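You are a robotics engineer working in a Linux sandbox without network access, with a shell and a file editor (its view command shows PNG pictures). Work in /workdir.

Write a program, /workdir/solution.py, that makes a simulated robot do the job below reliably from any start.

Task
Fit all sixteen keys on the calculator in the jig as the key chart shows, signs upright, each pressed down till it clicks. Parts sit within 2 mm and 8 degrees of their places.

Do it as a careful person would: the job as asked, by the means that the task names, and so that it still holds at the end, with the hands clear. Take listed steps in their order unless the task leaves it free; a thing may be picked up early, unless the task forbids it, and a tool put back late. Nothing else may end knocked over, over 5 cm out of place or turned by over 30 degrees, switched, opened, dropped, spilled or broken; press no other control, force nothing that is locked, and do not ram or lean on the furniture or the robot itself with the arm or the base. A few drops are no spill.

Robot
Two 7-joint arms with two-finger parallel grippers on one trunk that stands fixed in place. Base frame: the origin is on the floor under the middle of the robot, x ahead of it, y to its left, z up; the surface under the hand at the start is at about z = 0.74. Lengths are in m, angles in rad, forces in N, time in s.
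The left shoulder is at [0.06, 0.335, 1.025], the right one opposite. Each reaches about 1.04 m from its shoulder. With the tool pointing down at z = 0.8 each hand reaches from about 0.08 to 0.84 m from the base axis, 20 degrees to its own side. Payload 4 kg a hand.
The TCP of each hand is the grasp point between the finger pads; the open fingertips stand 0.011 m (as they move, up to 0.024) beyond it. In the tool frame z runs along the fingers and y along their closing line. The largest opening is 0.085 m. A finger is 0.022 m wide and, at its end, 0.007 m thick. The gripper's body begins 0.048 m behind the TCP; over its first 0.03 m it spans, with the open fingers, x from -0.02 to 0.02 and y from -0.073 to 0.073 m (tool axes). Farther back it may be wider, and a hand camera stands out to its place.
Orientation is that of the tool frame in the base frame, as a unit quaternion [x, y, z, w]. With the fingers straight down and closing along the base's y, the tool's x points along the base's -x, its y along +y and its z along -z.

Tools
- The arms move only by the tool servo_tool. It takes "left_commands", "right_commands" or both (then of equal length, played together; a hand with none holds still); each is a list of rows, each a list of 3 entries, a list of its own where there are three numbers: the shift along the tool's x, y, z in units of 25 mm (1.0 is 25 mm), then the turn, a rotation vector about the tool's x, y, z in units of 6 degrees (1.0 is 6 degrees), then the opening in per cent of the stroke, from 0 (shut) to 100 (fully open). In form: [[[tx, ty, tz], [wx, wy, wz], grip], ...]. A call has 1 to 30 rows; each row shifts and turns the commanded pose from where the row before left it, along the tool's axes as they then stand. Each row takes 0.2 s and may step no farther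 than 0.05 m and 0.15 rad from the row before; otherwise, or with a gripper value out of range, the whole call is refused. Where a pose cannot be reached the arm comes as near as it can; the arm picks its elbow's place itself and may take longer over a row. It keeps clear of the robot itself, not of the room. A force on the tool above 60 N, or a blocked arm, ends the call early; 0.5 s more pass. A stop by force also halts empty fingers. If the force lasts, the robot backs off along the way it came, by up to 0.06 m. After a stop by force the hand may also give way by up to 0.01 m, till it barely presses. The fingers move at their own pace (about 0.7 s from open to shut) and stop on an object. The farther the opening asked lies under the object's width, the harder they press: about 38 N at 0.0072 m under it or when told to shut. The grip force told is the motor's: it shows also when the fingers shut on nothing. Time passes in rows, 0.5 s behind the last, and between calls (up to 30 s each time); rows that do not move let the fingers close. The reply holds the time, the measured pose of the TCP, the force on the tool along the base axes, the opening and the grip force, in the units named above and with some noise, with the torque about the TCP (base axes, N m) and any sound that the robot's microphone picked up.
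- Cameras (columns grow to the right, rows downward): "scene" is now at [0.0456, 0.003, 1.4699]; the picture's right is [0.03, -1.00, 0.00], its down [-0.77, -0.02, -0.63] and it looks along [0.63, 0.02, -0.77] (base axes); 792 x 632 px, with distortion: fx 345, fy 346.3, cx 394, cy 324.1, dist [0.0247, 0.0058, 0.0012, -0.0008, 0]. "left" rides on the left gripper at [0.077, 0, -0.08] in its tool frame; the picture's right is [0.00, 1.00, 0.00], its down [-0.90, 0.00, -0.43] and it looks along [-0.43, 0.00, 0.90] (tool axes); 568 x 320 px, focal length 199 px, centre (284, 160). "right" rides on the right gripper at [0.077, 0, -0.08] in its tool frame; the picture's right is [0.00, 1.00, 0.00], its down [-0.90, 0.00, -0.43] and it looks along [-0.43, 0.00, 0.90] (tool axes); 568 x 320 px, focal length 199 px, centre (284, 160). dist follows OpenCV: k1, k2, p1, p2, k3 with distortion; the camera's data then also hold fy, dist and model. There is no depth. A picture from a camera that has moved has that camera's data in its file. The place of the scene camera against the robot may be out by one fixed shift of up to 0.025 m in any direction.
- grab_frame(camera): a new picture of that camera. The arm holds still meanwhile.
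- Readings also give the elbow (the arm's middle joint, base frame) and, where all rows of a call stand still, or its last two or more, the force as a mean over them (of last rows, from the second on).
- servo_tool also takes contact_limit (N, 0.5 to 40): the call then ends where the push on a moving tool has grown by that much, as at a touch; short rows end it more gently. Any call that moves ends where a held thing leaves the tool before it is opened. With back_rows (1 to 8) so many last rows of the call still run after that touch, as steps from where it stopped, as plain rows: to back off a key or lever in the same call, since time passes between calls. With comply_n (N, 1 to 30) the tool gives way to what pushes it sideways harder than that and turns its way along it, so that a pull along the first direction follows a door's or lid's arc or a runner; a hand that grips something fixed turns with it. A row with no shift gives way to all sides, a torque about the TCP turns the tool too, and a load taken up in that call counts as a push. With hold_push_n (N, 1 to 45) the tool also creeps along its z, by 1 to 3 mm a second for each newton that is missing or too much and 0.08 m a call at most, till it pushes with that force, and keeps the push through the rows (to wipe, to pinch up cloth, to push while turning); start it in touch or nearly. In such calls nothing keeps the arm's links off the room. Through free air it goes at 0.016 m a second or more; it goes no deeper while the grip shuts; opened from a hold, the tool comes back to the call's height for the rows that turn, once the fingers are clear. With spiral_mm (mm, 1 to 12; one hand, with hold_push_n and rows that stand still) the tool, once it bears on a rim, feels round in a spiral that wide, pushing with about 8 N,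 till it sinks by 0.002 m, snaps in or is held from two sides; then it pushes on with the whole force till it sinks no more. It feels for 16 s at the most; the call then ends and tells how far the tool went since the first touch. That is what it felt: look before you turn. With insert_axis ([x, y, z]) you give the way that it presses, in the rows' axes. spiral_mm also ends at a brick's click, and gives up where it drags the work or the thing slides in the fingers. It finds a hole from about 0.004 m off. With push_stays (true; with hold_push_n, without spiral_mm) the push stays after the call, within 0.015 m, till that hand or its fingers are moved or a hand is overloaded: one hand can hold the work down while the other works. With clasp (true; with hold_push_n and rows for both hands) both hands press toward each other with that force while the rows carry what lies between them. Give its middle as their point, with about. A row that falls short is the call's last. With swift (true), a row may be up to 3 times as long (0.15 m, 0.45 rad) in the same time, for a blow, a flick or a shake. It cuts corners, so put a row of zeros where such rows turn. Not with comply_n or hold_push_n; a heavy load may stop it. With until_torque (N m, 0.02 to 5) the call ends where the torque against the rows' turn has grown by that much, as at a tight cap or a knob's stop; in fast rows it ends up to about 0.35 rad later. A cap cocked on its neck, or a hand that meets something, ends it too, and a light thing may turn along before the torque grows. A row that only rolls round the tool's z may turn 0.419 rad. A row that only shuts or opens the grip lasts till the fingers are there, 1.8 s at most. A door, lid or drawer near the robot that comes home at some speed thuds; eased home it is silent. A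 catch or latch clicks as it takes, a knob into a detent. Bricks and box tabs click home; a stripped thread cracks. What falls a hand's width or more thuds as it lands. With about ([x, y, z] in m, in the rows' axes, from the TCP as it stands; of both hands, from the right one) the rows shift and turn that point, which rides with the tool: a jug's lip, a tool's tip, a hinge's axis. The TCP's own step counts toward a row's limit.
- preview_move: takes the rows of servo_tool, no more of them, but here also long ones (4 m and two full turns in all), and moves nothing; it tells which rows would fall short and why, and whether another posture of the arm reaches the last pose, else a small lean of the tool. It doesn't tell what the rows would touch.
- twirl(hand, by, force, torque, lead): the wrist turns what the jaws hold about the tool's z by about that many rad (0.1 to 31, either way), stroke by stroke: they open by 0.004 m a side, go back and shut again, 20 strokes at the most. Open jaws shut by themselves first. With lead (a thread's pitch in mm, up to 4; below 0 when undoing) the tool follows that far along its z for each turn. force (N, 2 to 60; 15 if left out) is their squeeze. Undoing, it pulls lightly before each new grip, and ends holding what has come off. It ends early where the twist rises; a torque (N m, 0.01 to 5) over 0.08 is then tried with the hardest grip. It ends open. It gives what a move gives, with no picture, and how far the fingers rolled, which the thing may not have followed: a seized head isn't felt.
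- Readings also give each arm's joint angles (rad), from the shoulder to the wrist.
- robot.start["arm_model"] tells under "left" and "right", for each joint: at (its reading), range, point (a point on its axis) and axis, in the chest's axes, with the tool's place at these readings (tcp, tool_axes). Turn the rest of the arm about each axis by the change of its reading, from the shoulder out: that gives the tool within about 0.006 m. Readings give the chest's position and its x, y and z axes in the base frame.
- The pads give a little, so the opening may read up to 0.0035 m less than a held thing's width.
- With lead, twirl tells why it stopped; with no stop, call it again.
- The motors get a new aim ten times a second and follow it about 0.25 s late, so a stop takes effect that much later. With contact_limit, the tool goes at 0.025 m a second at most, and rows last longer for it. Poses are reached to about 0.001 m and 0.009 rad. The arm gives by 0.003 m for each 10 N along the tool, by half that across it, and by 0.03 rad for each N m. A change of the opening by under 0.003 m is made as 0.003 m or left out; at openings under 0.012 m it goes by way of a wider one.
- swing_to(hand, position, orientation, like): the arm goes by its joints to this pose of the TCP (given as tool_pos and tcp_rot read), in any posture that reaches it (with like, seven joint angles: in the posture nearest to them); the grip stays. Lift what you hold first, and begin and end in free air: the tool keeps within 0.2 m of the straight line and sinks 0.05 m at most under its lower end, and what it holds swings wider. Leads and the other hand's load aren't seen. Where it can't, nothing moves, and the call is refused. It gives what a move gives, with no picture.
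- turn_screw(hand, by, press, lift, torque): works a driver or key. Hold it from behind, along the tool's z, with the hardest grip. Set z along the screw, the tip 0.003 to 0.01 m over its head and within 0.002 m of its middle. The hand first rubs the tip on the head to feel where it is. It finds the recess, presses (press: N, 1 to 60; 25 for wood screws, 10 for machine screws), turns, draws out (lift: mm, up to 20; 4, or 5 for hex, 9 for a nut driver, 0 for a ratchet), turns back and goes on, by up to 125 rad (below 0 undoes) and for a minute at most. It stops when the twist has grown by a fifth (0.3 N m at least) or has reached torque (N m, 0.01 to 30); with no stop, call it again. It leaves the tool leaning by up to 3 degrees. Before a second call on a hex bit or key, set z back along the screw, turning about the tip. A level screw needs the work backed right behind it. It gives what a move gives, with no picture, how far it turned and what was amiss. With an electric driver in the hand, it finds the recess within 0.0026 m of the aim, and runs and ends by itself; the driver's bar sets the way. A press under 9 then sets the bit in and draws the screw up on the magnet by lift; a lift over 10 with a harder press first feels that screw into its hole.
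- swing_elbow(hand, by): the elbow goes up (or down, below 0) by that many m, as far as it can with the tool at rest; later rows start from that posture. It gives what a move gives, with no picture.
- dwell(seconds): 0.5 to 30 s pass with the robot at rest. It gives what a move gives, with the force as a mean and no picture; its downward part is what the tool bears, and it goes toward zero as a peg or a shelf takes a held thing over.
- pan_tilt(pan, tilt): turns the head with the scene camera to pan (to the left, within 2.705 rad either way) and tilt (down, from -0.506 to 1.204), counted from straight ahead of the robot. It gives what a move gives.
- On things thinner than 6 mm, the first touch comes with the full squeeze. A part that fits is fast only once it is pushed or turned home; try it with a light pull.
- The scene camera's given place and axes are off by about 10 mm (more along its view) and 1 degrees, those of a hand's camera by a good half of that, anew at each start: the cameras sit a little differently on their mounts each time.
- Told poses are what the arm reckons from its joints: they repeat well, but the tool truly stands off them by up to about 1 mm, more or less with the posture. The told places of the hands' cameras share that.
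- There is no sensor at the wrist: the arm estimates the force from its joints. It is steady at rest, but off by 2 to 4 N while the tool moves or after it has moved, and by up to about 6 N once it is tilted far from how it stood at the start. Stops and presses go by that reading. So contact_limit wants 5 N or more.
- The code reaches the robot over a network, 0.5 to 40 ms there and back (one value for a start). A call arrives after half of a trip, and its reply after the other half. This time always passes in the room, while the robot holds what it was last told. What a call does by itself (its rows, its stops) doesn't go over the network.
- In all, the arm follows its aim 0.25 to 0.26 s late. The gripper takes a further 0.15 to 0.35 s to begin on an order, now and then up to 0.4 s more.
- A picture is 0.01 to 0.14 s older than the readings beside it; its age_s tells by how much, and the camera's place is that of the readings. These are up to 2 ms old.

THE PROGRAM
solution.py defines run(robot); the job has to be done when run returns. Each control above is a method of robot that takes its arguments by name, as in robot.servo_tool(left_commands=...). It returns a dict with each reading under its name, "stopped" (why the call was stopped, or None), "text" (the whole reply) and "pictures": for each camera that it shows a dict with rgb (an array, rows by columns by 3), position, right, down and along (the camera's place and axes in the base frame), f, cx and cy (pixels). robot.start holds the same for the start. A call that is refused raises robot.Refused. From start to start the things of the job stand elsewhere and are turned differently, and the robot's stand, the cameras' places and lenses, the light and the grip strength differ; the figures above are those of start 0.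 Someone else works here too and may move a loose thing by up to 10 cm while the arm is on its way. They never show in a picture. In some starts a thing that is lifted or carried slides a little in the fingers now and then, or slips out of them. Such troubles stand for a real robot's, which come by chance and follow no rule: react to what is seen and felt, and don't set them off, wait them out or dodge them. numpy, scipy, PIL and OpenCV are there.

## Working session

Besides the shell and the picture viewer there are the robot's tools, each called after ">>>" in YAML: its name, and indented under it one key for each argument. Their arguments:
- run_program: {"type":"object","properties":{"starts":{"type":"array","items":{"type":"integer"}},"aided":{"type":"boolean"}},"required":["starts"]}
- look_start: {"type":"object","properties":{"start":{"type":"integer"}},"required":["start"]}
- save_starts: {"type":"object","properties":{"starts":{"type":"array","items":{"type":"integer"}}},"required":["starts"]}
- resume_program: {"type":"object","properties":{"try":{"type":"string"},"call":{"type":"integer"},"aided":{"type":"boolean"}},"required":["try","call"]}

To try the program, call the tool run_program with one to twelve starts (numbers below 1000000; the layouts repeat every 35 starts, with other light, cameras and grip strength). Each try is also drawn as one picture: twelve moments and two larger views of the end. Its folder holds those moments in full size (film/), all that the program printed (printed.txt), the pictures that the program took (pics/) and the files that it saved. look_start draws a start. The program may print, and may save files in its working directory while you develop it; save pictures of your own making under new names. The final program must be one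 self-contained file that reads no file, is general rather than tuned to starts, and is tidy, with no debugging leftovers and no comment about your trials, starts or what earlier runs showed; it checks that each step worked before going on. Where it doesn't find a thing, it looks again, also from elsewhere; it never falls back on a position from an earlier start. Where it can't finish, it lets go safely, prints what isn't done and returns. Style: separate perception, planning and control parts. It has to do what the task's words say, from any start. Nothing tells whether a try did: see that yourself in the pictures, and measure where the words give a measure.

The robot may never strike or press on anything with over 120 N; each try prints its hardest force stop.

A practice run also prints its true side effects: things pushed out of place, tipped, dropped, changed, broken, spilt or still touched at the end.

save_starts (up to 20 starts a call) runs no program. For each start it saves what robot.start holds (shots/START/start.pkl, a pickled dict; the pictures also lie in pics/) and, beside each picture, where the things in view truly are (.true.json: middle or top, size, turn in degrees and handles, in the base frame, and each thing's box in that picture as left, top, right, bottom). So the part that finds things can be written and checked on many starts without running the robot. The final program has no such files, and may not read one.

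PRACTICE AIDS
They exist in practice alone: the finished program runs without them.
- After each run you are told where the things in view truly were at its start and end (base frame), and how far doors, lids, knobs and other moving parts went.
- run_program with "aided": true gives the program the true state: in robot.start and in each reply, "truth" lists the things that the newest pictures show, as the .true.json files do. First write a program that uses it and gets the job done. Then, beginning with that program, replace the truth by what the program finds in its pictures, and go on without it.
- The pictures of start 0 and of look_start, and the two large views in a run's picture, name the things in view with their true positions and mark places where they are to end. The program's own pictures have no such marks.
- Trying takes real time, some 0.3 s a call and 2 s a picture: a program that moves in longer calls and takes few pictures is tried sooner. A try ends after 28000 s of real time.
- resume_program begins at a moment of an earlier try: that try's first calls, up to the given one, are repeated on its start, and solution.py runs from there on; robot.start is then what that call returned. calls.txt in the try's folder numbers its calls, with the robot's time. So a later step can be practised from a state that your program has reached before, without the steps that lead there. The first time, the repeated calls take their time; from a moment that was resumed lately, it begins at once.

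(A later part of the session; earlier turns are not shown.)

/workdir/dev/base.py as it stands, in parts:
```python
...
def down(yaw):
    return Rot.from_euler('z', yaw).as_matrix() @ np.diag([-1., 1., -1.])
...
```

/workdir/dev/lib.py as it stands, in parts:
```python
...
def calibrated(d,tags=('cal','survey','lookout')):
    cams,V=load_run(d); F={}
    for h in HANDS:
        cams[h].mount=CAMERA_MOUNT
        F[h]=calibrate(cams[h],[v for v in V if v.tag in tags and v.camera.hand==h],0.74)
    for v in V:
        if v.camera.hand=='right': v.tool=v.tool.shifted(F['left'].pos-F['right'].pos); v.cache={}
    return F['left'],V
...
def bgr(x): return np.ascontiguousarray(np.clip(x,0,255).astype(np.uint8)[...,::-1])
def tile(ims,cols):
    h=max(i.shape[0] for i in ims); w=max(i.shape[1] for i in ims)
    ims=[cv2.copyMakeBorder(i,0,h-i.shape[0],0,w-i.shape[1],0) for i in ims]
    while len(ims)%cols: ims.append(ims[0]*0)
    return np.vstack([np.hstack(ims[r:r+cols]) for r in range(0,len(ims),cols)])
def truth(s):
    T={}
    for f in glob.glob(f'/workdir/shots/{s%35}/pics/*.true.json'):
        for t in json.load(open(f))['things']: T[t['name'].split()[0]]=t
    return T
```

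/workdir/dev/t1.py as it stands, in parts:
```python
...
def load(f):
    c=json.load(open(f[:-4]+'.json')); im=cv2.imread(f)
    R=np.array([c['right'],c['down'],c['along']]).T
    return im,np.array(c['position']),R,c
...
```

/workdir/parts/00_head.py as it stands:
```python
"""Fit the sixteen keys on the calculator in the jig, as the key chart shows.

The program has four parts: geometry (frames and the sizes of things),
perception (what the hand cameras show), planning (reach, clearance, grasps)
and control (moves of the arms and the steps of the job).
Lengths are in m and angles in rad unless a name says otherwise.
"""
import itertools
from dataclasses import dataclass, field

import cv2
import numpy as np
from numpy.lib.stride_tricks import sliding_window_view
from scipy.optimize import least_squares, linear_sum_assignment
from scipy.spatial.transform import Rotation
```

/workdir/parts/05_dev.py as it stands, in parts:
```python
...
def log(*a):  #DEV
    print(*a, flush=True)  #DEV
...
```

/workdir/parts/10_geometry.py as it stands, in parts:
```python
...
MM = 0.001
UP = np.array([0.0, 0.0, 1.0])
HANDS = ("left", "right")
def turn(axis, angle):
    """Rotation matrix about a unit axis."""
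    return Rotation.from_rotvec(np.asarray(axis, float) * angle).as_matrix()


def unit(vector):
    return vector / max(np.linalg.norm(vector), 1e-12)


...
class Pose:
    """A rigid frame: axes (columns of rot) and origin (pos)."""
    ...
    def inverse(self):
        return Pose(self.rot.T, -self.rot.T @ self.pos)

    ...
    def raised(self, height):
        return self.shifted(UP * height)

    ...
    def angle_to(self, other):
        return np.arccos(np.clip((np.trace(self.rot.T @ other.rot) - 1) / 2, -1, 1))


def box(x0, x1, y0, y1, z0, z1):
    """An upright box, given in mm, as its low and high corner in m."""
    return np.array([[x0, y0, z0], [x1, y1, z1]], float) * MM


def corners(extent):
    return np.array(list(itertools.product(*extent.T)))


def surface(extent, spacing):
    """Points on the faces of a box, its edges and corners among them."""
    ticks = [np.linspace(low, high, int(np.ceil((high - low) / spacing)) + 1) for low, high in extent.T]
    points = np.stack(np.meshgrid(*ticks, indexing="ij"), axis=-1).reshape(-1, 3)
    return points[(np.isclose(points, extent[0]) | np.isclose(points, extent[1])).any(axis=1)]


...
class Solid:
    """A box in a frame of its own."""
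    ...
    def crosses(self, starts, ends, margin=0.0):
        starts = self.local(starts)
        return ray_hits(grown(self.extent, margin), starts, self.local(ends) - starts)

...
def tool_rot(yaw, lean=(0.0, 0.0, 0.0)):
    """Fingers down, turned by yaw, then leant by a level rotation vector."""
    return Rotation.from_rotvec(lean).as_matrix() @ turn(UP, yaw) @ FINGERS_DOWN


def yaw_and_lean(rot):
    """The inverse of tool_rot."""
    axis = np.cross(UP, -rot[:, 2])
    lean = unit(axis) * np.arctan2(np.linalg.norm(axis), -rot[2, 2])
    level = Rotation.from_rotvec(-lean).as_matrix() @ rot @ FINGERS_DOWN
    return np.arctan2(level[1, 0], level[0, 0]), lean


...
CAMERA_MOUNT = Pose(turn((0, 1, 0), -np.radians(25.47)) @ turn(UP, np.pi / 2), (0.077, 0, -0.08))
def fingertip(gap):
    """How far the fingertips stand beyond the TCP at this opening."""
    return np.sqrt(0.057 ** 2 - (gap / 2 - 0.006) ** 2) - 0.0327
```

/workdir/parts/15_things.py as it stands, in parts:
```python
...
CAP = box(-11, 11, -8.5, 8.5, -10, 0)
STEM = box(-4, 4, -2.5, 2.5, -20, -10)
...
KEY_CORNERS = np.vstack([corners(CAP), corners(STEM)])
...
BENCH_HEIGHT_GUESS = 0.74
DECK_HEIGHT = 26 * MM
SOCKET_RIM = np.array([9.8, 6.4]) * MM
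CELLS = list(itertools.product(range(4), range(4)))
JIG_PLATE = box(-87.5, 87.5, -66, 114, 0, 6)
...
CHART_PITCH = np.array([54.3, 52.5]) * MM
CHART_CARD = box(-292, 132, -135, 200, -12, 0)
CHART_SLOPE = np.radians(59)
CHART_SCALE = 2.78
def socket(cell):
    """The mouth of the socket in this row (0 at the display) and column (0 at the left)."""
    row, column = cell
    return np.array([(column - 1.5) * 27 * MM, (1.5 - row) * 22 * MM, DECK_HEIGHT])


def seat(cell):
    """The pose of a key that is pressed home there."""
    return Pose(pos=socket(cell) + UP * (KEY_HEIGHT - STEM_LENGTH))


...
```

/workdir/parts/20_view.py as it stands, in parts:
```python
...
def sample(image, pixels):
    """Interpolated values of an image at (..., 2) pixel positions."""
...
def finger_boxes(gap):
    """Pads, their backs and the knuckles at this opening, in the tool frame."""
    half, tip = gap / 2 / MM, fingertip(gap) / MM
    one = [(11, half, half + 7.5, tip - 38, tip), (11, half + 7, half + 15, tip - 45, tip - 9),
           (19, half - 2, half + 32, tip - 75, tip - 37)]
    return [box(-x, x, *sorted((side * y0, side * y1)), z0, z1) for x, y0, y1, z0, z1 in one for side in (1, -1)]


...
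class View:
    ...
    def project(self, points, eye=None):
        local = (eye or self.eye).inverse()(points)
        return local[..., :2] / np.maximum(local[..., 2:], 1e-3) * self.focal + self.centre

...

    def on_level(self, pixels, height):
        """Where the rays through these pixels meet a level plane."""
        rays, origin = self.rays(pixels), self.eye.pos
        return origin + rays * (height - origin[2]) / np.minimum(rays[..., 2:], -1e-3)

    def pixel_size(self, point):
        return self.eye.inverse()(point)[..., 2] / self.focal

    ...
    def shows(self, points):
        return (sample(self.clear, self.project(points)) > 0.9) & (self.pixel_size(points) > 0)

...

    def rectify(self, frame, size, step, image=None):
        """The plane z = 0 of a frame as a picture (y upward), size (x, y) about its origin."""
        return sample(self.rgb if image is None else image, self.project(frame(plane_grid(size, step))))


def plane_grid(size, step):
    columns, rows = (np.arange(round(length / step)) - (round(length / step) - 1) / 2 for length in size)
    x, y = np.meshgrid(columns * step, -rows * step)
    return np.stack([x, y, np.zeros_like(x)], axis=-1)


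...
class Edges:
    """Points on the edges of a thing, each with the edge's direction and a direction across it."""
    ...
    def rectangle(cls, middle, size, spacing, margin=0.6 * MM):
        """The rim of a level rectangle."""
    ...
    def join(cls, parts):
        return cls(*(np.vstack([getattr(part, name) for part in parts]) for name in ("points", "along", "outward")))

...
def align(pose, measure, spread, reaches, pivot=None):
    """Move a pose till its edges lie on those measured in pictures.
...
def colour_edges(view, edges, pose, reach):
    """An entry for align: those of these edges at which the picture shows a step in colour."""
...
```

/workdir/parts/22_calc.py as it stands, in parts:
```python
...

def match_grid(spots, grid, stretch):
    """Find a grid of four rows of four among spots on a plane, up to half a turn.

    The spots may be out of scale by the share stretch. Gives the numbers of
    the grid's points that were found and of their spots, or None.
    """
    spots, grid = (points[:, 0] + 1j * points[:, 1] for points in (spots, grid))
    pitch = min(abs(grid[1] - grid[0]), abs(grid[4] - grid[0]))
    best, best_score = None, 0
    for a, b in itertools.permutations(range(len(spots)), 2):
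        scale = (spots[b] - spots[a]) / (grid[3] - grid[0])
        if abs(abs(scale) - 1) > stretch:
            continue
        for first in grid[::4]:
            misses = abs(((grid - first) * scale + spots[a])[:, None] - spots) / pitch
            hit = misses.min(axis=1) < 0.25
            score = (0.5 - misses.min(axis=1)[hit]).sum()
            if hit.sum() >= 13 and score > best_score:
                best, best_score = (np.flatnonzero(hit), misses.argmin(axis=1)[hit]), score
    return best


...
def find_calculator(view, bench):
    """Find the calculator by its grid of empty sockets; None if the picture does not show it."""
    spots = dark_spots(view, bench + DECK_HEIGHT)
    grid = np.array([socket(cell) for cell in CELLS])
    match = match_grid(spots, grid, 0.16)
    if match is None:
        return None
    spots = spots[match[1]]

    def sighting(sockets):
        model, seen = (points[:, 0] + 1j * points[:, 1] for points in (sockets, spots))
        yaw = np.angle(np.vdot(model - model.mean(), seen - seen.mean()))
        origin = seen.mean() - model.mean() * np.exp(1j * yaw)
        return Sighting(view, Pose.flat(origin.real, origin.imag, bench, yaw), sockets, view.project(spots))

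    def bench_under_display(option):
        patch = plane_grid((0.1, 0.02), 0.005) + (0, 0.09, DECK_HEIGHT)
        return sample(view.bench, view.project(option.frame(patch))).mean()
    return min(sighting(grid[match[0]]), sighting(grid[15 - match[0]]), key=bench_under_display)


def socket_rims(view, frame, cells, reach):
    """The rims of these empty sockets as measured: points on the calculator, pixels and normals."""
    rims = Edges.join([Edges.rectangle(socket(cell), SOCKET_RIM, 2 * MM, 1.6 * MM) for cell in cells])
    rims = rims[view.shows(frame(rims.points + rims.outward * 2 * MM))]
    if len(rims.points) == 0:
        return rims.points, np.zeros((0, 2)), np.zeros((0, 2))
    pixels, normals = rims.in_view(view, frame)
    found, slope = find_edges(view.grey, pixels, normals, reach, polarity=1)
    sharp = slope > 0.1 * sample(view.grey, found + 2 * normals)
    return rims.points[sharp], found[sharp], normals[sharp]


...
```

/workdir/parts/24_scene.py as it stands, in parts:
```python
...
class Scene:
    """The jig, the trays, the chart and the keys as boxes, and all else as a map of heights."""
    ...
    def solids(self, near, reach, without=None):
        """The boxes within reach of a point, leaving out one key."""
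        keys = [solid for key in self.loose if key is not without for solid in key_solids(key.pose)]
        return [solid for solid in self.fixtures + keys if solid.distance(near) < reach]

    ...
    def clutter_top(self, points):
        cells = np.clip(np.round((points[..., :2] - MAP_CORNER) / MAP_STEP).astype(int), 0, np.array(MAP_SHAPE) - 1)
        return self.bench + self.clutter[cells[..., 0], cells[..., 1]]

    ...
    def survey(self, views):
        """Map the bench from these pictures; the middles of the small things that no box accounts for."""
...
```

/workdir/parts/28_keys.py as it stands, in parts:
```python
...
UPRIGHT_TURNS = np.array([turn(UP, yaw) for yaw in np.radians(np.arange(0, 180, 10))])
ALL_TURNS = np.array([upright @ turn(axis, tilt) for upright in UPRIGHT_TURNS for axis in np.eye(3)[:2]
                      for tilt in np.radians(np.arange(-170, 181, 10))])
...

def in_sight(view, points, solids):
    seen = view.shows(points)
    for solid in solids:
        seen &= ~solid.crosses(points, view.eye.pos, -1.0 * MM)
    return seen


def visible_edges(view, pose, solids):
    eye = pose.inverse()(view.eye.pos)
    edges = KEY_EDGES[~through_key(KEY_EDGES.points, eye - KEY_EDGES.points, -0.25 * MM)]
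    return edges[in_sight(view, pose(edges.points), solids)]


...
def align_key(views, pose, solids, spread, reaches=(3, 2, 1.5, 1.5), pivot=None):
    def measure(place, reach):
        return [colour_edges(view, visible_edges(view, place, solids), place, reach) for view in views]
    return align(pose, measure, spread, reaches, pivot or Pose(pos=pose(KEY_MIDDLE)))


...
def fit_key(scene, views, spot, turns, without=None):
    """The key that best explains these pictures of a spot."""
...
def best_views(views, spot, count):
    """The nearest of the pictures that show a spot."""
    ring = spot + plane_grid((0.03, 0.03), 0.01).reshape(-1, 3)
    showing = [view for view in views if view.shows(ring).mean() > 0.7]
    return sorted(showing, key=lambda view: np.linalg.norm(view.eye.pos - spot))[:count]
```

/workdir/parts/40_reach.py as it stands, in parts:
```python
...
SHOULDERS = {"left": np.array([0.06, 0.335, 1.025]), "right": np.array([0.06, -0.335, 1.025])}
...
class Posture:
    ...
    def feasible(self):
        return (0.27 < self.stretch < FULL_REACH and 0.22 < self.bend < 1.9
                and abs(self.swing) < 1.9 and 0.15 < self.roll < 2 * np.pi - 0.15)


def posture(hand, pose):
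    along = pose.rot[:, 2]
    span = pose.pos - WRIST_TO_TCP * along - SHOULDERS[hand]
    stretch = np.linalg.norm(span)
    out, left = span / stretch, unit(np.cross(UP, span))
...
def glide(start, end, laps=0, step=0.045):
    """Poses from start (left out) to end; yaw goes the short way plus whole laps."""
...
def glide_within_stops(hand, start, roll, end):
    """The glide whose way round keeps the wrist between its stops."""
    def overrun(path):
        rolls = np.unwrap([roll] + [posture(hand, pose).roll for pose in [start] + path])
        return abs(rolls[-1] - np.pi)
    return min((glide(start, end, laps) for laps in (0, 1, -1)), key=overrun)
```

View /workdir/v/a.png

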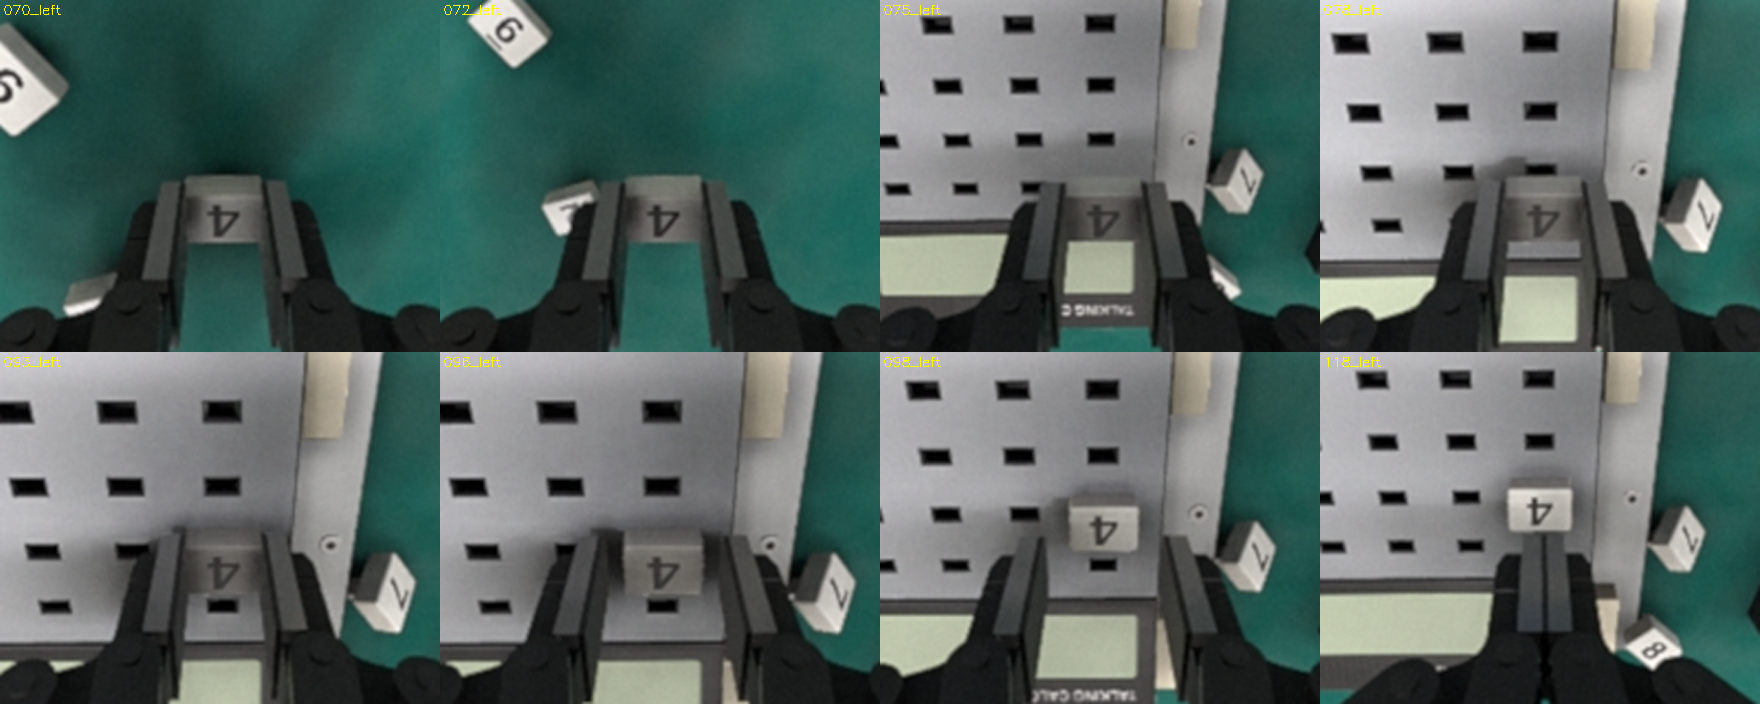

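```bash
cd /workdir && python3 - <<'EOF'
p='parts/22_calc.py'; s=open(p).read()
s=s.replace('''def match_grid(spots, grid, stretch):
    """Find a grid of four rows of four among spots on a plane, up to half a turn.

    The spots may be out of scale by the share stretch. Gives the numbers of
    the grid's points that were found and of their spots, or None.
''','''def match_grid(spots, grid, stretch, twist):
    """Find a grid of four rows of four among spots on a plane.

    The spots may be out of scale by the share stretch and turned by twist.
    Gives the numbers of the grid's points that were found and of their spots, or None.
''')
s=s.replace("if abs(abs(scale) - 1) > stretch:","if abs(abs(scale) - 1) > stretch or abs(np.angle(scale)) > twist:")
s=s.replace("match_grid(spots, grid, 0.16)","match_grid(spots, grid, 0.16, np.pi)")
s+='''
def sight_calculator(view, scene):
    """The calculator's frame as this picture shows it, from its empty sockets and fitted keys."""
    empty = [cell for cell in CELLS if cell not in scene.fitted]
    caps = [Solid(scene.frame @ seat(cell), CAP) for cell in scene.fitted]
    faces = [Edges.rectangle(seat(cell).pos, np.ptp(CAP, axis=0), 4 * MM, 2 * MM) for cell in scene.fitted]
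    outlines = Edges.join([Edges.rectangle(UP * DECK_HEIGHT - (0, 0.6 * MM, 0), DECK_SIZE, 4 * MM)] + faces)

    def measure(frame, reach):
        points, pixels, normals = socket_rims(view, frame, empty, reach)
        free = in_sight(view, frame(points), caps)
        return [(view, points[free], pixels[free], normals[free]),
                colour_edges(view, outlines[in_sight(view, frame(outlines.points), caps)], frame, reach)]
    return align(scene.frame, measure, [2 * MM, 2 * MM, 0.05 * MM, 1e-5, 1e-5, 0.005], (3, 2, 1.5),
                 scene.frame.raised(DECK_HEIGHT))

'''
s=s.replace('''    rims = Edges.join([Edges.rectangle(socket(cell), SOCKET_RIM, 2 * MM, 1.6 * MM) for cell in cells])
''','''    rims = Edges.join([Edges.rectangle(socket(cell), SOCKET_RIM, 2 * MM, 1.6 * MM) for cell in cells])
''')
open(p,'w').write(s)
p='parts/15_things.py'; s=open(p).read()
s=s.replace("DECK_HEIGHT = 26 * MM\n","DECK_HEIGHT = 26 * MM\nDECK_SIZE = np.array([122.6, 98.4]) * MM\n")
open(p,'w').write(s)
p='parts/20_view.py'; s=open(p).read()
s=s.replace('''    def on_level(self, pixels, height):
        """Where the rays through these pixels meet a level plane."""
        rays, origin = self.rays(pixels), self.eye.pos
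        return origin + rays * (height - origin[2]) / np.minimum(rays[..., 2:], -1e-3)
''','''    def on_plane(self, pixels, frame):
        """Where the rays through these pixels meet the plane z = 0 of a frame, in that frame."""
        rays, origin = self.rays(pixels) @ frame.rot, frame.inverse()(self.eye.pos)
        return origin - rays * origin[2] / np.minimum(rays[..., 2:], -1e-3)

    def on_level(self, pixels, height):
        return self.on_plane(pixels, Pose(pos=UP * height)) + UP * height
''')
a=s.index("    def rectify("); b=s.index("def plane_grid")
s=s[:a]+'''    def rectify(self, frame, size, step, image=None):  #DEV
        return sample(self.rgb if image is None else image, self.project(frame(plane_grid(size, step))))  #DEV

'''+s[b:]
s=s.replace('''def plane_grid(size, step):
''','''def in_sight(view, points, solids):
    """Which points neither the hand nor one of these boxes hides."""
    seen = view.shows(points)
    for solid in solids:
        seen &= ~solid.crosses(points, view.eye.pos, -1.0 * MM)
    return seen


def plane_grid(size, step):
    """Points on the plane z = 0 about its origin, laid out as a picture with y upward."""
''')
open(p,'w').write(s)
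p='parts/28_keys.py'; s=open(p).read()
a=s.index("def in_sight("); b=s.index("def visible_edges")
s=s[:a]+s[b:]
open(p,'w').write(s)
EOF
cat > parts/26_chart.py <<'EOF'

# =============================================================================
# Perception: the key chart and the signs on the keys
# =============================================================================

CHART_GRID = np.array([((column - 1.5) * CHART_PITCH[0], (1.5 - row) * CHART_PITCH[1], 0) for row, column in CELLS])
SIGN_STEP, SIGN_SHIFT = 0.4 * MM, 2
SIGN_WINDOW = plane_grid((17.6 * MM, 14.4 * MM), SIGN_STEP)


def chart_pose(x, y, z, yaw, slope):
    return Pose(turn(UP, yaw) @ turn((1, 0, 0), slope), (x, y, z))


def find_chart_cells(view, guess):
    """The pixels of the chart's sixteen cells, which are brighter than the lines between them; or None."""
    brightest = cv2.GaussianBlur(view.rgb.max(axis=2), (0, 0), 0.5)
    usual = 0.75 * CHART_PITCH.prod() / view.pixel_size(guess.pos) ** 2
    blobs = []
    for level in range(60, 250, 10):
        outlines, nesting = cv2.findContours((brightest > level).astype(np.uint8), cv2.RETR_CCOMP, cv2.CHAIN_APPROX_NONE)
        for k, outline in enumerate(outlines):
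            moments = cv2.moments(outline)
            if (nesting[0, k, 3] < 0 and 0.3 * usual < moments["m00"] < 2.5 * usual
                    and moments["m00"] > 0.93 * cv2.contourArea(cv2.convexHull(outline))):
                blobs.append(np.array([moments["m10"], moments["m01"]]) / moments["m00"])
    middles, blobs = [], np.array(blobs)
    while len(blobs):
        same = np.linalg.norm(blobs - blobs[0], axis=1) < 4
        middles.append(np.median(blobs[same], axis=0))
        blobs = blobs[~same]
    if len(middles) < 16:
        return None
    match = match_grid(view.on_plane(np.array(middles), guess), CHART_GRID, 0.4, 0.5)
    if match is None:
        return None
    warp, _ = cv2.findHomography(CHART_GRID[match[0], :2], np.array(middles)[match[1]], cv2.LMEDS)
    cells = cv2.perspectiveTransform(CHART_GRID[None, :, :2], warp)[0]
    found = np.linalg.norm(cells[:, None] - np.array(middles), axis=2).min(axis=1) < 2
    return cells if found.sum() >= 14 and sample(view.clear, cells).min() > 0.9 else None


def locate_chart(sightings, guess):
    """The chart's card, from its cells in pictures taken at different places."""
    def misfit(x):
        points = chart_pose(*x[:5])(CHART_GRID * x[5])
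        return np.concatenate([(view.project(points) - cells).ravel() for view, cells in sightings])
    x = least_squares(misfit, [*guess.pos, guess.yaw, CHART_SLOPE, 1.0]).x
    return Solid(chart_pose(*x[:5]), CHART_CARD * x[5])


@dataclass
class Reading:
    """A key's sign: its cell, whether it points against the pose's y, and the leads over the other choices."""
    cell: tuple
    reversed: bool
    lead: float
    turn_lead: float
    likeness: float


class Signs:
    """The sixteen signs as the chart shows them, to the scale of a key."""

    def __init__(self, sightings):
        rows, columns = SIGN_WINDOW.shape[:2]
        window = plane_grid(((columns + 2 * SIGN_SHIFT) * SIGN_STEP, (rows + 2 * SIGN_SHIFT) * SIGN_STEP), SIGN_STEP)
        window = np.clip(window[..., :2] * CHART_SCALE, -0.385 * CHART_PITCH - (MM, 0), 0.385 * CHART_PITCH + (MM, 0))
        points = CHART_GRID[:, None, None, :2] + window
        pictures = []
        for view, cells in sightings:
            warp, _ = cv2.findHomography(CHART_GRID[:, :2], cells)
            pixels = cv2.perspectiveTransform(points.reshape(1, -1, 2), warp).reshape(points.shape)
            pictures.append(sample(view.rgb, pixels).min(axis=-1))
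        self.pictures = np.mean(pictures, axis=0)

    def likeness(self, view, pose, solids):
        """How well each sign matches the face, both ways round, and how many pixels tell so."""
        points = pose(SIGN_WINDOW)
        seen = in_sight(view, points, solids)
        if seen.mean() < 0.8 or (view.eye.pos - pose.pos) @ pose.rot[:, 2] < 0.02:
            return np.zeros((16, 2)), 0.0
        pixels = view.project(points)
        stretch = np.column_stack([pixels[0, 1] - pixels[0, 0], pixels[1, 0] - pixels[0, 0]])
        offsets = np.stack(np.meshgrid(np.arange(-6, 7), np.arange(-6, 7)), axis=-1)
        blur = np.exp(-0.5 * (np.linalg.norm(offsets @ stretch.T, axis=-1) / 0.6) ** 2).astype(np.float32)
        signs = np.array([[cv2.filter2D(np.rot90(sign, k).copy(), -1, blur / blur.sum()) for k in (0, 2)]
                          for sign in self.pictures])
        signs = sliding_window_view(signs, seen.shape, axis=(2, 3))[..., seen].reshape(16, 2, -1, seen.sum())
        x, y = (SIGN_WINDOW[seen][:, :2] / 0.01).T
        shading = np.linalg.qr(np.column_stack([x ** 0, x, y]))[0]

        def pattern(values):
            values = values - values @ shading @ shading.T
            return values / np.sqrt((values ** 2).sum(axis=-1, keepdims=True) + 2.0 ** 2 * seen.sum())
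        face = pattern(sample(view.rgb, pixels[seen]).min(axis=-1))
        return (pattern(signs) @ face).max(axis=2), abs(np.linalg.det(stretch)) * seen.sum()

    def read(self, views, pose, solids):
        """What these pictures show on the face of an upright key."""
        odds, best = np.zeros((16, 2)), np.zeros((16, 2))
        for view in views:
            face = align_key([view], pose, solids, [MM, MM, 1e-5, 1e-5, 1e-5, 0.02], (2, 1.5))
            likeness, pixels = self.likeness(view, face, solids)
            odds -= pixels / 16 * np.log(1.03 - np.maximum(likeness, 0) ** 2)
            best = np.maximum(best, likeness)
        first, second = np.argsort(-odds.max(axis=1))[:2]
        way = odds[first].argmax()
        return Reading(CELLS[first], bool(way), odds[first].max() - odds[second].max(), np.ptp(odds[first]),
                       best[first, way])

    def needs_turn(self, cell):
        """Whether this sign looks different upside down."""
        sign = self.pictures[CELLS.index(cell)]
        upside_down = np.rot90(sign, 2)[SIGN_SHIFT:-SIGN_SHIFT, SIGN_SHIFT:-SIGN_SHIFT].copy()
        return cv2.matchTemplate(sign, upside_down, cv2.TM_CCOEFF_NORMED).max() < 0.97

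EOF
cat > parts/44_room.py <<'EOF'

# =============================================================================
# Planning: room for the hand
# =============================================================================

HAND_BOXES = [box(-40, 40, -45, 45, -150, -78), box(-48, 48, -48, 48, -360, -150),
              box(62, 96, -17, 17, -112, -72), box(0, 78, -48, 48, -188, -138)]


@functools.lru_cache(maxsize=None)
def hand_shape(gap_mm):
    """Points on the hand in the tool frame, and the room that each needs beyond what a fingertip needs."""
    pads, backs, knuckles = (finger_boxes(gap_mm * MM)[k:k + 2] for k in (0, 2, 4))
    palm = box(-20, 20, -gap_mm / 2 - 33, gap_mm / 2 + 33, -78, -48)
    parts = [(pads, 3.2 * MM, 0.0), (backs, 6 * MM, 0.0), (knuckles, 10 * MM, 2 * MM),
             ([palm] + HAND_BOXES, 17 * MM, 6 * MM)]
    clouds = [(surface(extent, spacing), extra) for extents, spacing, extra in parts for extent in extents]
    return np.vstack([cloud for cloud, _ in clouds]), np.concatenate([[extra] * len(cloud) for cloud, extra in clouds])


def room(scene, tools, gap, without=None, load=None):
    """The least clearance, 20 mm at most, of the hand at these poses, with a key held at the pose load."""
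    points, extra = hand_shape(round(gap / MM))
    if load is not None:
        key = load(np.vstack([surface(CAP, 5 * MM), surface(STEM, 5 * MM)]))
        points, extra = np.vstack([points, key]), np.append(extra, np.zeros(len(key)))
    points, extra = np.vstack([tool(points) for tool in tools]), np.tile(extra, len(tools))
    least = min(0.02, (points[:, 2] - scene.clutter_top(points) - extra).min())
    for solid in scene.solids(tools[0].pos, 2.0, without):
        low, high = solid.corners.min(axis=0) - 0.026, solid.corners.max(axis=0) + 0.026
        near = np.flatnonzero(points[:, 2] < high[2])
        near = near[((points[near] > low) & (points[near] < high)).all(axis=1)]
        if len(near):
            least = min(least, (solid.distance(points[near]) - extra[near]).min())
    return least


def outward(hand, point):
    """The level direction from the shoulder to a point."""
    return unit((point - SHOULDERS[hand]) * (1, 1, 0))


def bearing(hand, point):
    """The yaw of the tool at which its camera points to the shoulder."""
    return np.arctan2(*outward(hand, point)[1::-1])


def hub(scene):
    """A point over the open bench in front of the jig, where a hand can turn."""
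    return scene.frame((0, -0.13, 0.17))


def routes(scene, hand, start, roll, goal):
    """Ways from one pose to another, as lists of poses: up, across and down, the lowest first."""
    def at(pose, height):
        return pose.raised(max(0.0, height - pose.pos[2]))

    def over_hub(pose):
        yaw = yaw_and_lean(pose.rot)[0] + bearing(hand, hub(scene)) - bearing(hand, pose.pos)
        return Pose(tool_rot(yaw), hub(scene))
    heights = scene.bench + np.array([0.05, 0.065, 0.08, 0.1, 0.13, 0.17, 0.22])
    heights = np.unique(np.maximum(heights, min(start.pos[2], goal.pos[2])))
    for detour in ([], [over_hub(start), over_hub(goal)]):
        for height in heights:
            yield thread(hand, [start, at(start, height), *detour, at(goal, height), goal], roll)


def thread(hand, poses, roll, step=0.045):
    """A path through these poses (the first left out) that keeps the wrist between its stops."""
    path = []
    for last, pose in zip(poses, poses[1:]):
        if last.angle_to(pose) > 1e-4 or np.linalg.norm(pose.pos - last.pos) > 1e-5:
            leg = glide_within_stops(hand, last, roll, pose) if last.angle_to(pose) > 0.03 else glide(last, pose, 0, step)
            roll = np.unwrap([roll] + [posture(hand, between).roll for between in [last] + leg])[-1]
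            path += leg
    return path or [poses[-1]]


def passable(scene, start, path, gap, without=None, load=None):
    """Whether the hand stays clear on a path; straight up from its start and down to its end it may pass close."""
    poses = [pose for last, end in zip([start] + path, path) for pose in glide(last, end, 0, 0.012)]
    across = [pose for pose in poses
              if min(np.linalg.norm((pose.pos - end.pos)[:2]) + 0.05 * pose.angle_to(end) for end in (start, path[-1])) > 2 * MM]
    if not across:
        return True
    ends = min(room(scene, [pose], gap, without, load) for pose in (across[0], across[-1]))
    return ends > 3 * MM and room(scene, across, gap, without, load) > min(7 * MM, ends - MM)


def viewpoint(hand, target, yaw, distance, lean=None, drop=0.0):
    """The tool pose at which the camera sees the target, leant as far as the reach asks; or None."""
    sideways = np.cross(outward(hand, target), UP)
    for rotation in [lean] if lean is not None else [sideways * angle for angle in np.radians(np.arange(0, 46, 5))]:
        rot = tool_rot(yaw, rotation)
        eye = Pose(rot) @ CAMERA_MOUNT
        pose = Pose(rot, target - eye.rot @ unit(np.array([0, drop, 1.0])) * distance - eye.pos)
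        if posture(hand, pose).feasible:
            return pose
    return None


def next_viewpoint(scene, arm, spot, views, gap):
    """Where to look at a spot from nearby, from a side that these pictures do not show; or None."""
    fixtures = [solid for solid in scene.fixtures if solid.distance(spot) < 0.1]
    around = spot + plane_grid((0.024, 0.024), 0.008).reshape(-1, 3)
    known = [unit(view.eye.pos - spot) for view in views]
    options = []
    for yaw in bearing(arm.hand, spot) + np.radians(np.arange(25, 340, 22)):
        for distance, drop in ((0.15, 0.1), (0.18, 0.1), (0.22, 0.0)):
            pose = viewpoint(arm.hand, spot, yaw, distance, drop=drop)
            if pose is not None and room(scene, [pose], gap) > 0.012:
                eye = (pose @ CAMERA_MOUNT).pos
                hidden = np.any([solid.crosses(around, eye, -MM) for solid in fixtures] or [[False]], axis=0).mean()
                novelty = min([0.65] + [np.linalg.norm(unit(eye - spot) - other) for other in known])
                effort = 0.02 * abs(posture(arm.hand, pose).roll - arm.roll) + 2 * distance
                options.append((novelty - hidden - effort, pose))
                break
    return max(options, key=lambda option: option[0])[1] if options else None

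EOF
cat > parts/46_grasp.py <<'EOF'

# =============================================================================
# Planning: how to take a key and where to bring it
# =============================================================================

SEATING_DEPTH = 5.5 * MM  # how far the fingertips reach down the cap's sides, to stay above fitted keys
FINGER_HALF_WIDTH = 11 * MM
SLACK = 4.5 * MM  # between a pad and the key before the grip


@dataclass
class Plan:
    """One carry of a key. hold is the tool's pose in the key's frame, and goal the key's pose at the end."""
    hand: str
    hold: Pose
    width: float
    goal: Pose
    seats: bool
    slack: float = SLACK

    @property
    def opening(self):
        return self.width + 2 * self.slack


def closing_lines():
    """The four ways to set the pads on a cap's sides: the tool's y in the key's frame, and the cap's width."""
    return [(sign * np.eye(3)[axis], np.ptp(CAP[:, axis])) for axis in (0, 1) for sign in (1, -1)]


def hold_along(line, along, tip, width):
    """The tool's pose in the key's frame, for fingers that point along and end at the point tip."""
    return Pose(np.column_stack([np.cross(line, along), line, along]), tip - along * fingertip(width))


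def seating_hold(line, width, lean):
    """A hold on the top of the cap; the fingers may lean about their closing line."""
    along = turn(line, lean) @ -UP
    shift = along * (1, 1, 0) * 0.012
    return hold_along(line, along, shift - UP * (SEATING_DEPTH - FINGER_HALF_WIDTH * abs(np.sin(lean))), width)


def at_ease(hand, tool):
    """Whether the arm reaches this pose and the one 40 mm above it."""
    return posture(hand, tool).feasible and posture(hand, tool.raised(0.04)).feasible


def fit_fingers(scene, key, plan):
    """Narrow the opening till the hand has room at the key; the room, below 0 where it has none."""
    tool = key.pose @ plan.hold
    for plan.slack in (SLACK, 3 * MM, 2 * MM):
        clearance = room(scene, [tool, tool.raised(0.012)], plan.opening, without=key)
        if clearance > 1.5 * MM:
            break
    return clearance - 0.8 * MM


def cramped(plan, clearance):
    """A cost for little room around the fingers."""
    return 2 * (SLACK - plan.slack) / MM + max(0.0, 4 - clearance / MM)


def plan_seating(scene, key, busy_hand, avoid):
    """The best carry that takes an upright key straight to its socket, or None."""
    goal = scene.frame @ seat(key.cell)
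    options = []
    for hand, (line, width) in itertools.product(HANDS, closing_lines()):
        for degrees in (0, 4, -4, 8, -8, 12, -12, 16, -16):
            plan = Plan(hand, seating_hold(line, width, np.radians(degrees)), width, goal, seats=True)
            if not (at_ease(hand, key.pose @ plan.hold) and at_ease(hand, goal.raised(0.01) @ plan.hold)):
                continue
            clearance = fit_fingers(scene, key, plan)
            if clearance > 0 and room(scene, [goal.raised(0.012) @ plan.hold], plan.opening, key) > 0:
                cost = abs(degrees) / 2 + cramped(plan, clearance) + 2.5 * (hand != busy_hand)
                options.append((cost + strain(plan, key) + avoid(plan), plan))
                break
    return min(options, key=lambda option: option[0])[1] if options else None


def strain(plan, key):
    """A cost for a wrist that comes near its stops."""
    rolls = [posture(plan.hand, pose @ plan.hold).roll for pose in (key.pose, plan.goal)]
    return sum(6 * max(0.0, abs(roll - np.pi) - 2.6) + 0.1 * abs(roll - np.pi) for roll in rolls)


def free_spots(scene, key):
    """Points on the open bench where a key can be set down, the handiest first."""
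    spots = scene.frame(plane_grid((0.44, 0.2), 0.02).reshape(-1, 3) + (0, -0.2, 0))
    ring = 0.07 * np.array([turn(UP, angle)[:, 0] for angle in np.arange(12) * np.pi / 6])
    spots = spots[(scene.clutter_top(spots[:, None] + ring) <= scene.bench).all(axis=1)]
    gaps = np.min([solid.distance(spots + UP * 0.01) for solid in scene.solids(key.middle, 2.0, key)], axis=0)
    costs = 4 * np.maximum(0.09 - gaps, 0) + np.linalg.norm(spots - (0.47, 0, scene.bench), axis=1)
    chosen = []
    for spot in spots[gaps > 0.035][np.argsort(costs[gaps > 0.035])]:
        if len(chosen) < 3 and all(np.linalg.norm(spot - other) > 0.07 for other in chosen):
            chosen.append(spot)
    return chosen


def plan_relay(scene, key, busy_hand, avoid):
    """The best carry that sets a key down on the open bench, upright or else on its side; or None.

    The key turns about the closing line, as the hand's lean changes between taking it and setting it down.
    """
    options = []
    for hand, (line, width) in itertools.product(HANDS, closing_lines()):
        level = key.pose.rot @ line
        if abs(level[2]) > 0.6:
            continue
        plumb = key.pose.rot.T @ unit(-UP + level * level[2])
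        side = np.cross(line, UP)
        for lean in np.radians(np.arange(-60, 41, 10)):
            along = turn(line, -lean) @ plumb
            for top in (UP, side, -side, -UP):
                end_lean = np.arctan2(np.cross(along, -top) @ line, -along @ top)
                if np.radians(-66) < end_lean < np.radians(41):
                    remaining = np.degrees(np.arccos(top[2]))
                    cost = (remaining / 3 + sum(np.where(angle > 0, 12, 5) * angle ** 2 for angle in (lean, end_lean))
                            + 2.5 * (hand != busy_hand) + 10 * abs(level[2]))
                    options.append((cost, hand, line, width, along, top))
    spots, best, best_cost = free_spots(scene, key), None, np.inf
    for cost, hand, line, width, along, top in sorted(options, key=lambda option: option[0]):
        if cost >= best_cost:
            break
        for depth in (6 * MM, 3 * MM, 0.5 * MM):
            tip = CAP.mean(axis=0) + along * min(depth, 0.7 * abs(CAP[1] - CAP.mean(axis=0)) @ abs(along))
            plan = Plan(hand, hold_along(line, along, tip, width), width, None, seats=False)
            if not at_ease(hand, key.pose @ plan.hold):
                break
            clearance = fit_fingers(scene, key, plan)
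            plan.goal = resting_place(scene, key, plan, top, spots) if clearance > 0 else None
            if plan.goal is not None:
                total = cost + cramped(plan, clearance) + (6 * MM - depth) / MM + strain(plan, key) + avoid(plan)
                if total < best_cost:
                    best, best_cost = plan, total
                break
    return best


def resting_place(scene, key, plan, top, spots):
    """A pose on one of the spots in which the key's direction top points up and the hand has room; or None."""
    line = plan.hold.rot[:, 1]
    lying = np.array([np.cross(line, top), line, top])
    height = -(KEY_CORNERS @ top).min()
    for spot in spots:
        poses = [Pose(turn(UP, yaw) @ lying, spot + UP * height) for yaw in np.radians(np.arange(0, 360, 15))]
        poses = [pose for pose in poses if at_ease(plan.hand, pose @ plan.hold)]
        for pose in sorted(poses, key=lambda pose: posture(plan.hand, pose @ plan.hold).awkwardness)[:8]:
            if room(scene, [pose @ plan.hold], plan.width + 2 * SLACK, without=key) > 2 * MM:
                return pose
    return None

EOF
python3 - <<'EOF'
p='/workdir/parts/40_reach.py'; s=open(p).read()
s=s.replace('''0.15 < self.roll < 2 * np.pi - 0.15)
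''','''0.15 < self.roll < 2 * np.pi - 0.15)

    @property
    def awkwardness(self):
        return (((self.stretch - 0.52) / 0.15) ** 2 + ((self.bend - 1.0) / 0.6) ** 2 + self.swing ** 2
                + ((self.roll - np.pi) / 2.8) ** 4)
''')
open(p,'w').write(s)
p='/workdir/parts/00_head.py'; s=open(p).read()
s=s.replace("import itertools","import functools\nimport itertools").replace(", linear_sum_assignment","")
open(p,'w').write(s)
EOF
cat > /tmp/a.py <<'EOF'
exec(open('/workdir/dev/lib.py').read())
for r in (4,12):
    F,V=calibrated(f'runs/009_start{r}'); W=[v for v in V if v.tag in('survey','lookout','cal')]; T=truth(r)
    S=Scene(F); spots=S.survey(W)
    names='seven eight nine divide four five six times one two three minus clear zero equals plus'.split()
    for n,tr in T.items():
        sp=np.array(tr['centre']); vs=best_views(W,sp,4); f=fit_key(S,vs,sp,ALL_TURNS if tr['tilt'] else UPRIGHT_TURNS)
        S.loose.append(Key(f.pose,CELLS[names.index(n)]))
    for n,k in zip(T,S.loose):
        t=time.time(); p=plan_seating(S,k,'left',lambda p:0) if k.upright else None
        p=p or plan_relay(S,k,'left',lambda p:0)
        if p is None: print(n,'NONE'); continue
        def lean(P): return np.degrees(np.arccos(-P.rot[2,2]))*np.sign(-P.rot[2,0])
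        a,b=k.pose@p.hold,p.goal@p.hold
        if not p.seats or abs(lean(a))>1: print('%-7s tilt %3.0f %s seats %d w %.0f slack %.1f lean %.0f -> %.0f endtilt %.0f goal %s %.1fs'%(n,np.degrees(k.pose.tilt),p.hand,p.seats,p.width*1000,p.slack*1000,lean(a),lean(b),np.degrees(p.goal.tilt),p.goal.pos,time.time()-t))
EOF
python3 /tmp/a.py
```

```text
nine    tilt  23 left seats 0 w 22 slack 4.5 lean -30 -> -53 endtilt 0 goal [0.3481 0.02   0.76  ] 1.1s
divide NONE
times   tilt   0 left seats 0 w 22 slack 4.5 lean 20 -> 20 endtilt 0 goal [0.3481 0.02   0.76  ] 0.4s
three   tilt  88 left seats 0 w 17 slack 4.5 lean 30 -> -58 endtilt 0 goal [0.3481 0.02   0.76  ] 0.1s
minus   tilt   0 left seats 1 w 22 slack 4.5 lean 16 -> 16 endtilt 0 goal [0.5871 0.0097 0.776 ] 0.1s
equals  tilt   0 left seats 1 w 22 slack 4.5 lean 16 -> 16 endtilt 0 goal [0.565  0.0367 0.776 ] 0.2s
seven   tilt  50 left seats 0 w 17 slack 4.5 lean 20 -> -30 endtilt 0 goal [0.398  0.0803 0.76  ] 0.3s
eight NONE
nine    tilt  53 left seats 0 w 17 slack 4.5 lean -30 -> 23 endtilt 0 goal [0.398  0.0803 0.76  ] 0.7s
five    tilt   0 right seats 1 w 17 slack 4.5 lean -4 -> -4 endtilt 0 goal [0.659  0.0637 0.776 ] 0.0s
one     tilt 157 right seats 0 w 22 slack 4.5 lean -20 -> 3 endtilt 180 goal [0.398  0.0803 0.74  ] 2.3s
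three   tilt   0 left seats 1 w 17 slack 4.5 lean -8 -> -8 endtilt 0 goal [0.637  0.0367 0.776 ] 0.0s
equals  tilt  89 left seats 0 w 22 slack 4.5 lean 30 -> -59 endtilt 0 goal [0.398  0.0803 0.76  ] 0.2s
plus    tilt   0 right seats 0 w 17 slack 4.5 lean 20 -> 20 endtilt 0 goal [0.398  0.0803 0.76  ] 0.3s
```

```bash
cd /workdir && cat > /tmp/a.py <<'EOF'
exec(open('/workdir/dev/lib.py').read())
F,V=calibrated('runs/009_start24')
F2,V2=calibrated('runs/009_start4')
ims=[]
for v,yr in (([v for v in V2 if v.tag=='chart'][0],(-0.06,0.06)),([v for v in V if v.tag=='cal'][10],(-0.09,0.03)),([v for v in V2 if v.tag=='cal'][4],(-0.03,0.09))):
    # rectify on the plane x=+11mm of the tool: picture x = tool y, picture up = tool z
    fr=v.tool@Pose(np.array([[0,1,0],[0,0,1],[1,0,0]],float).T,(0.011,np.mean(yr),-0.01))
    st=0.0002; im=bgr((v.rectify(fr,(0.12,0.09),st)/255)**0.5*255)
    def px(y,z): return (int((y-yr[0])/st),int((0.035-z)/st))
    for b in finger_boxes(v.gap): cv2.rectangle(im,px(b[0,1],b[0,2]),px(b[1,1],b[1,2]),(0,0,255),1)
    ims.append(im)
cv2.imwrite('v/a.png',tile(ims,3))
EOF
python3 /tmp/a.py
```

```text
(no output)
```

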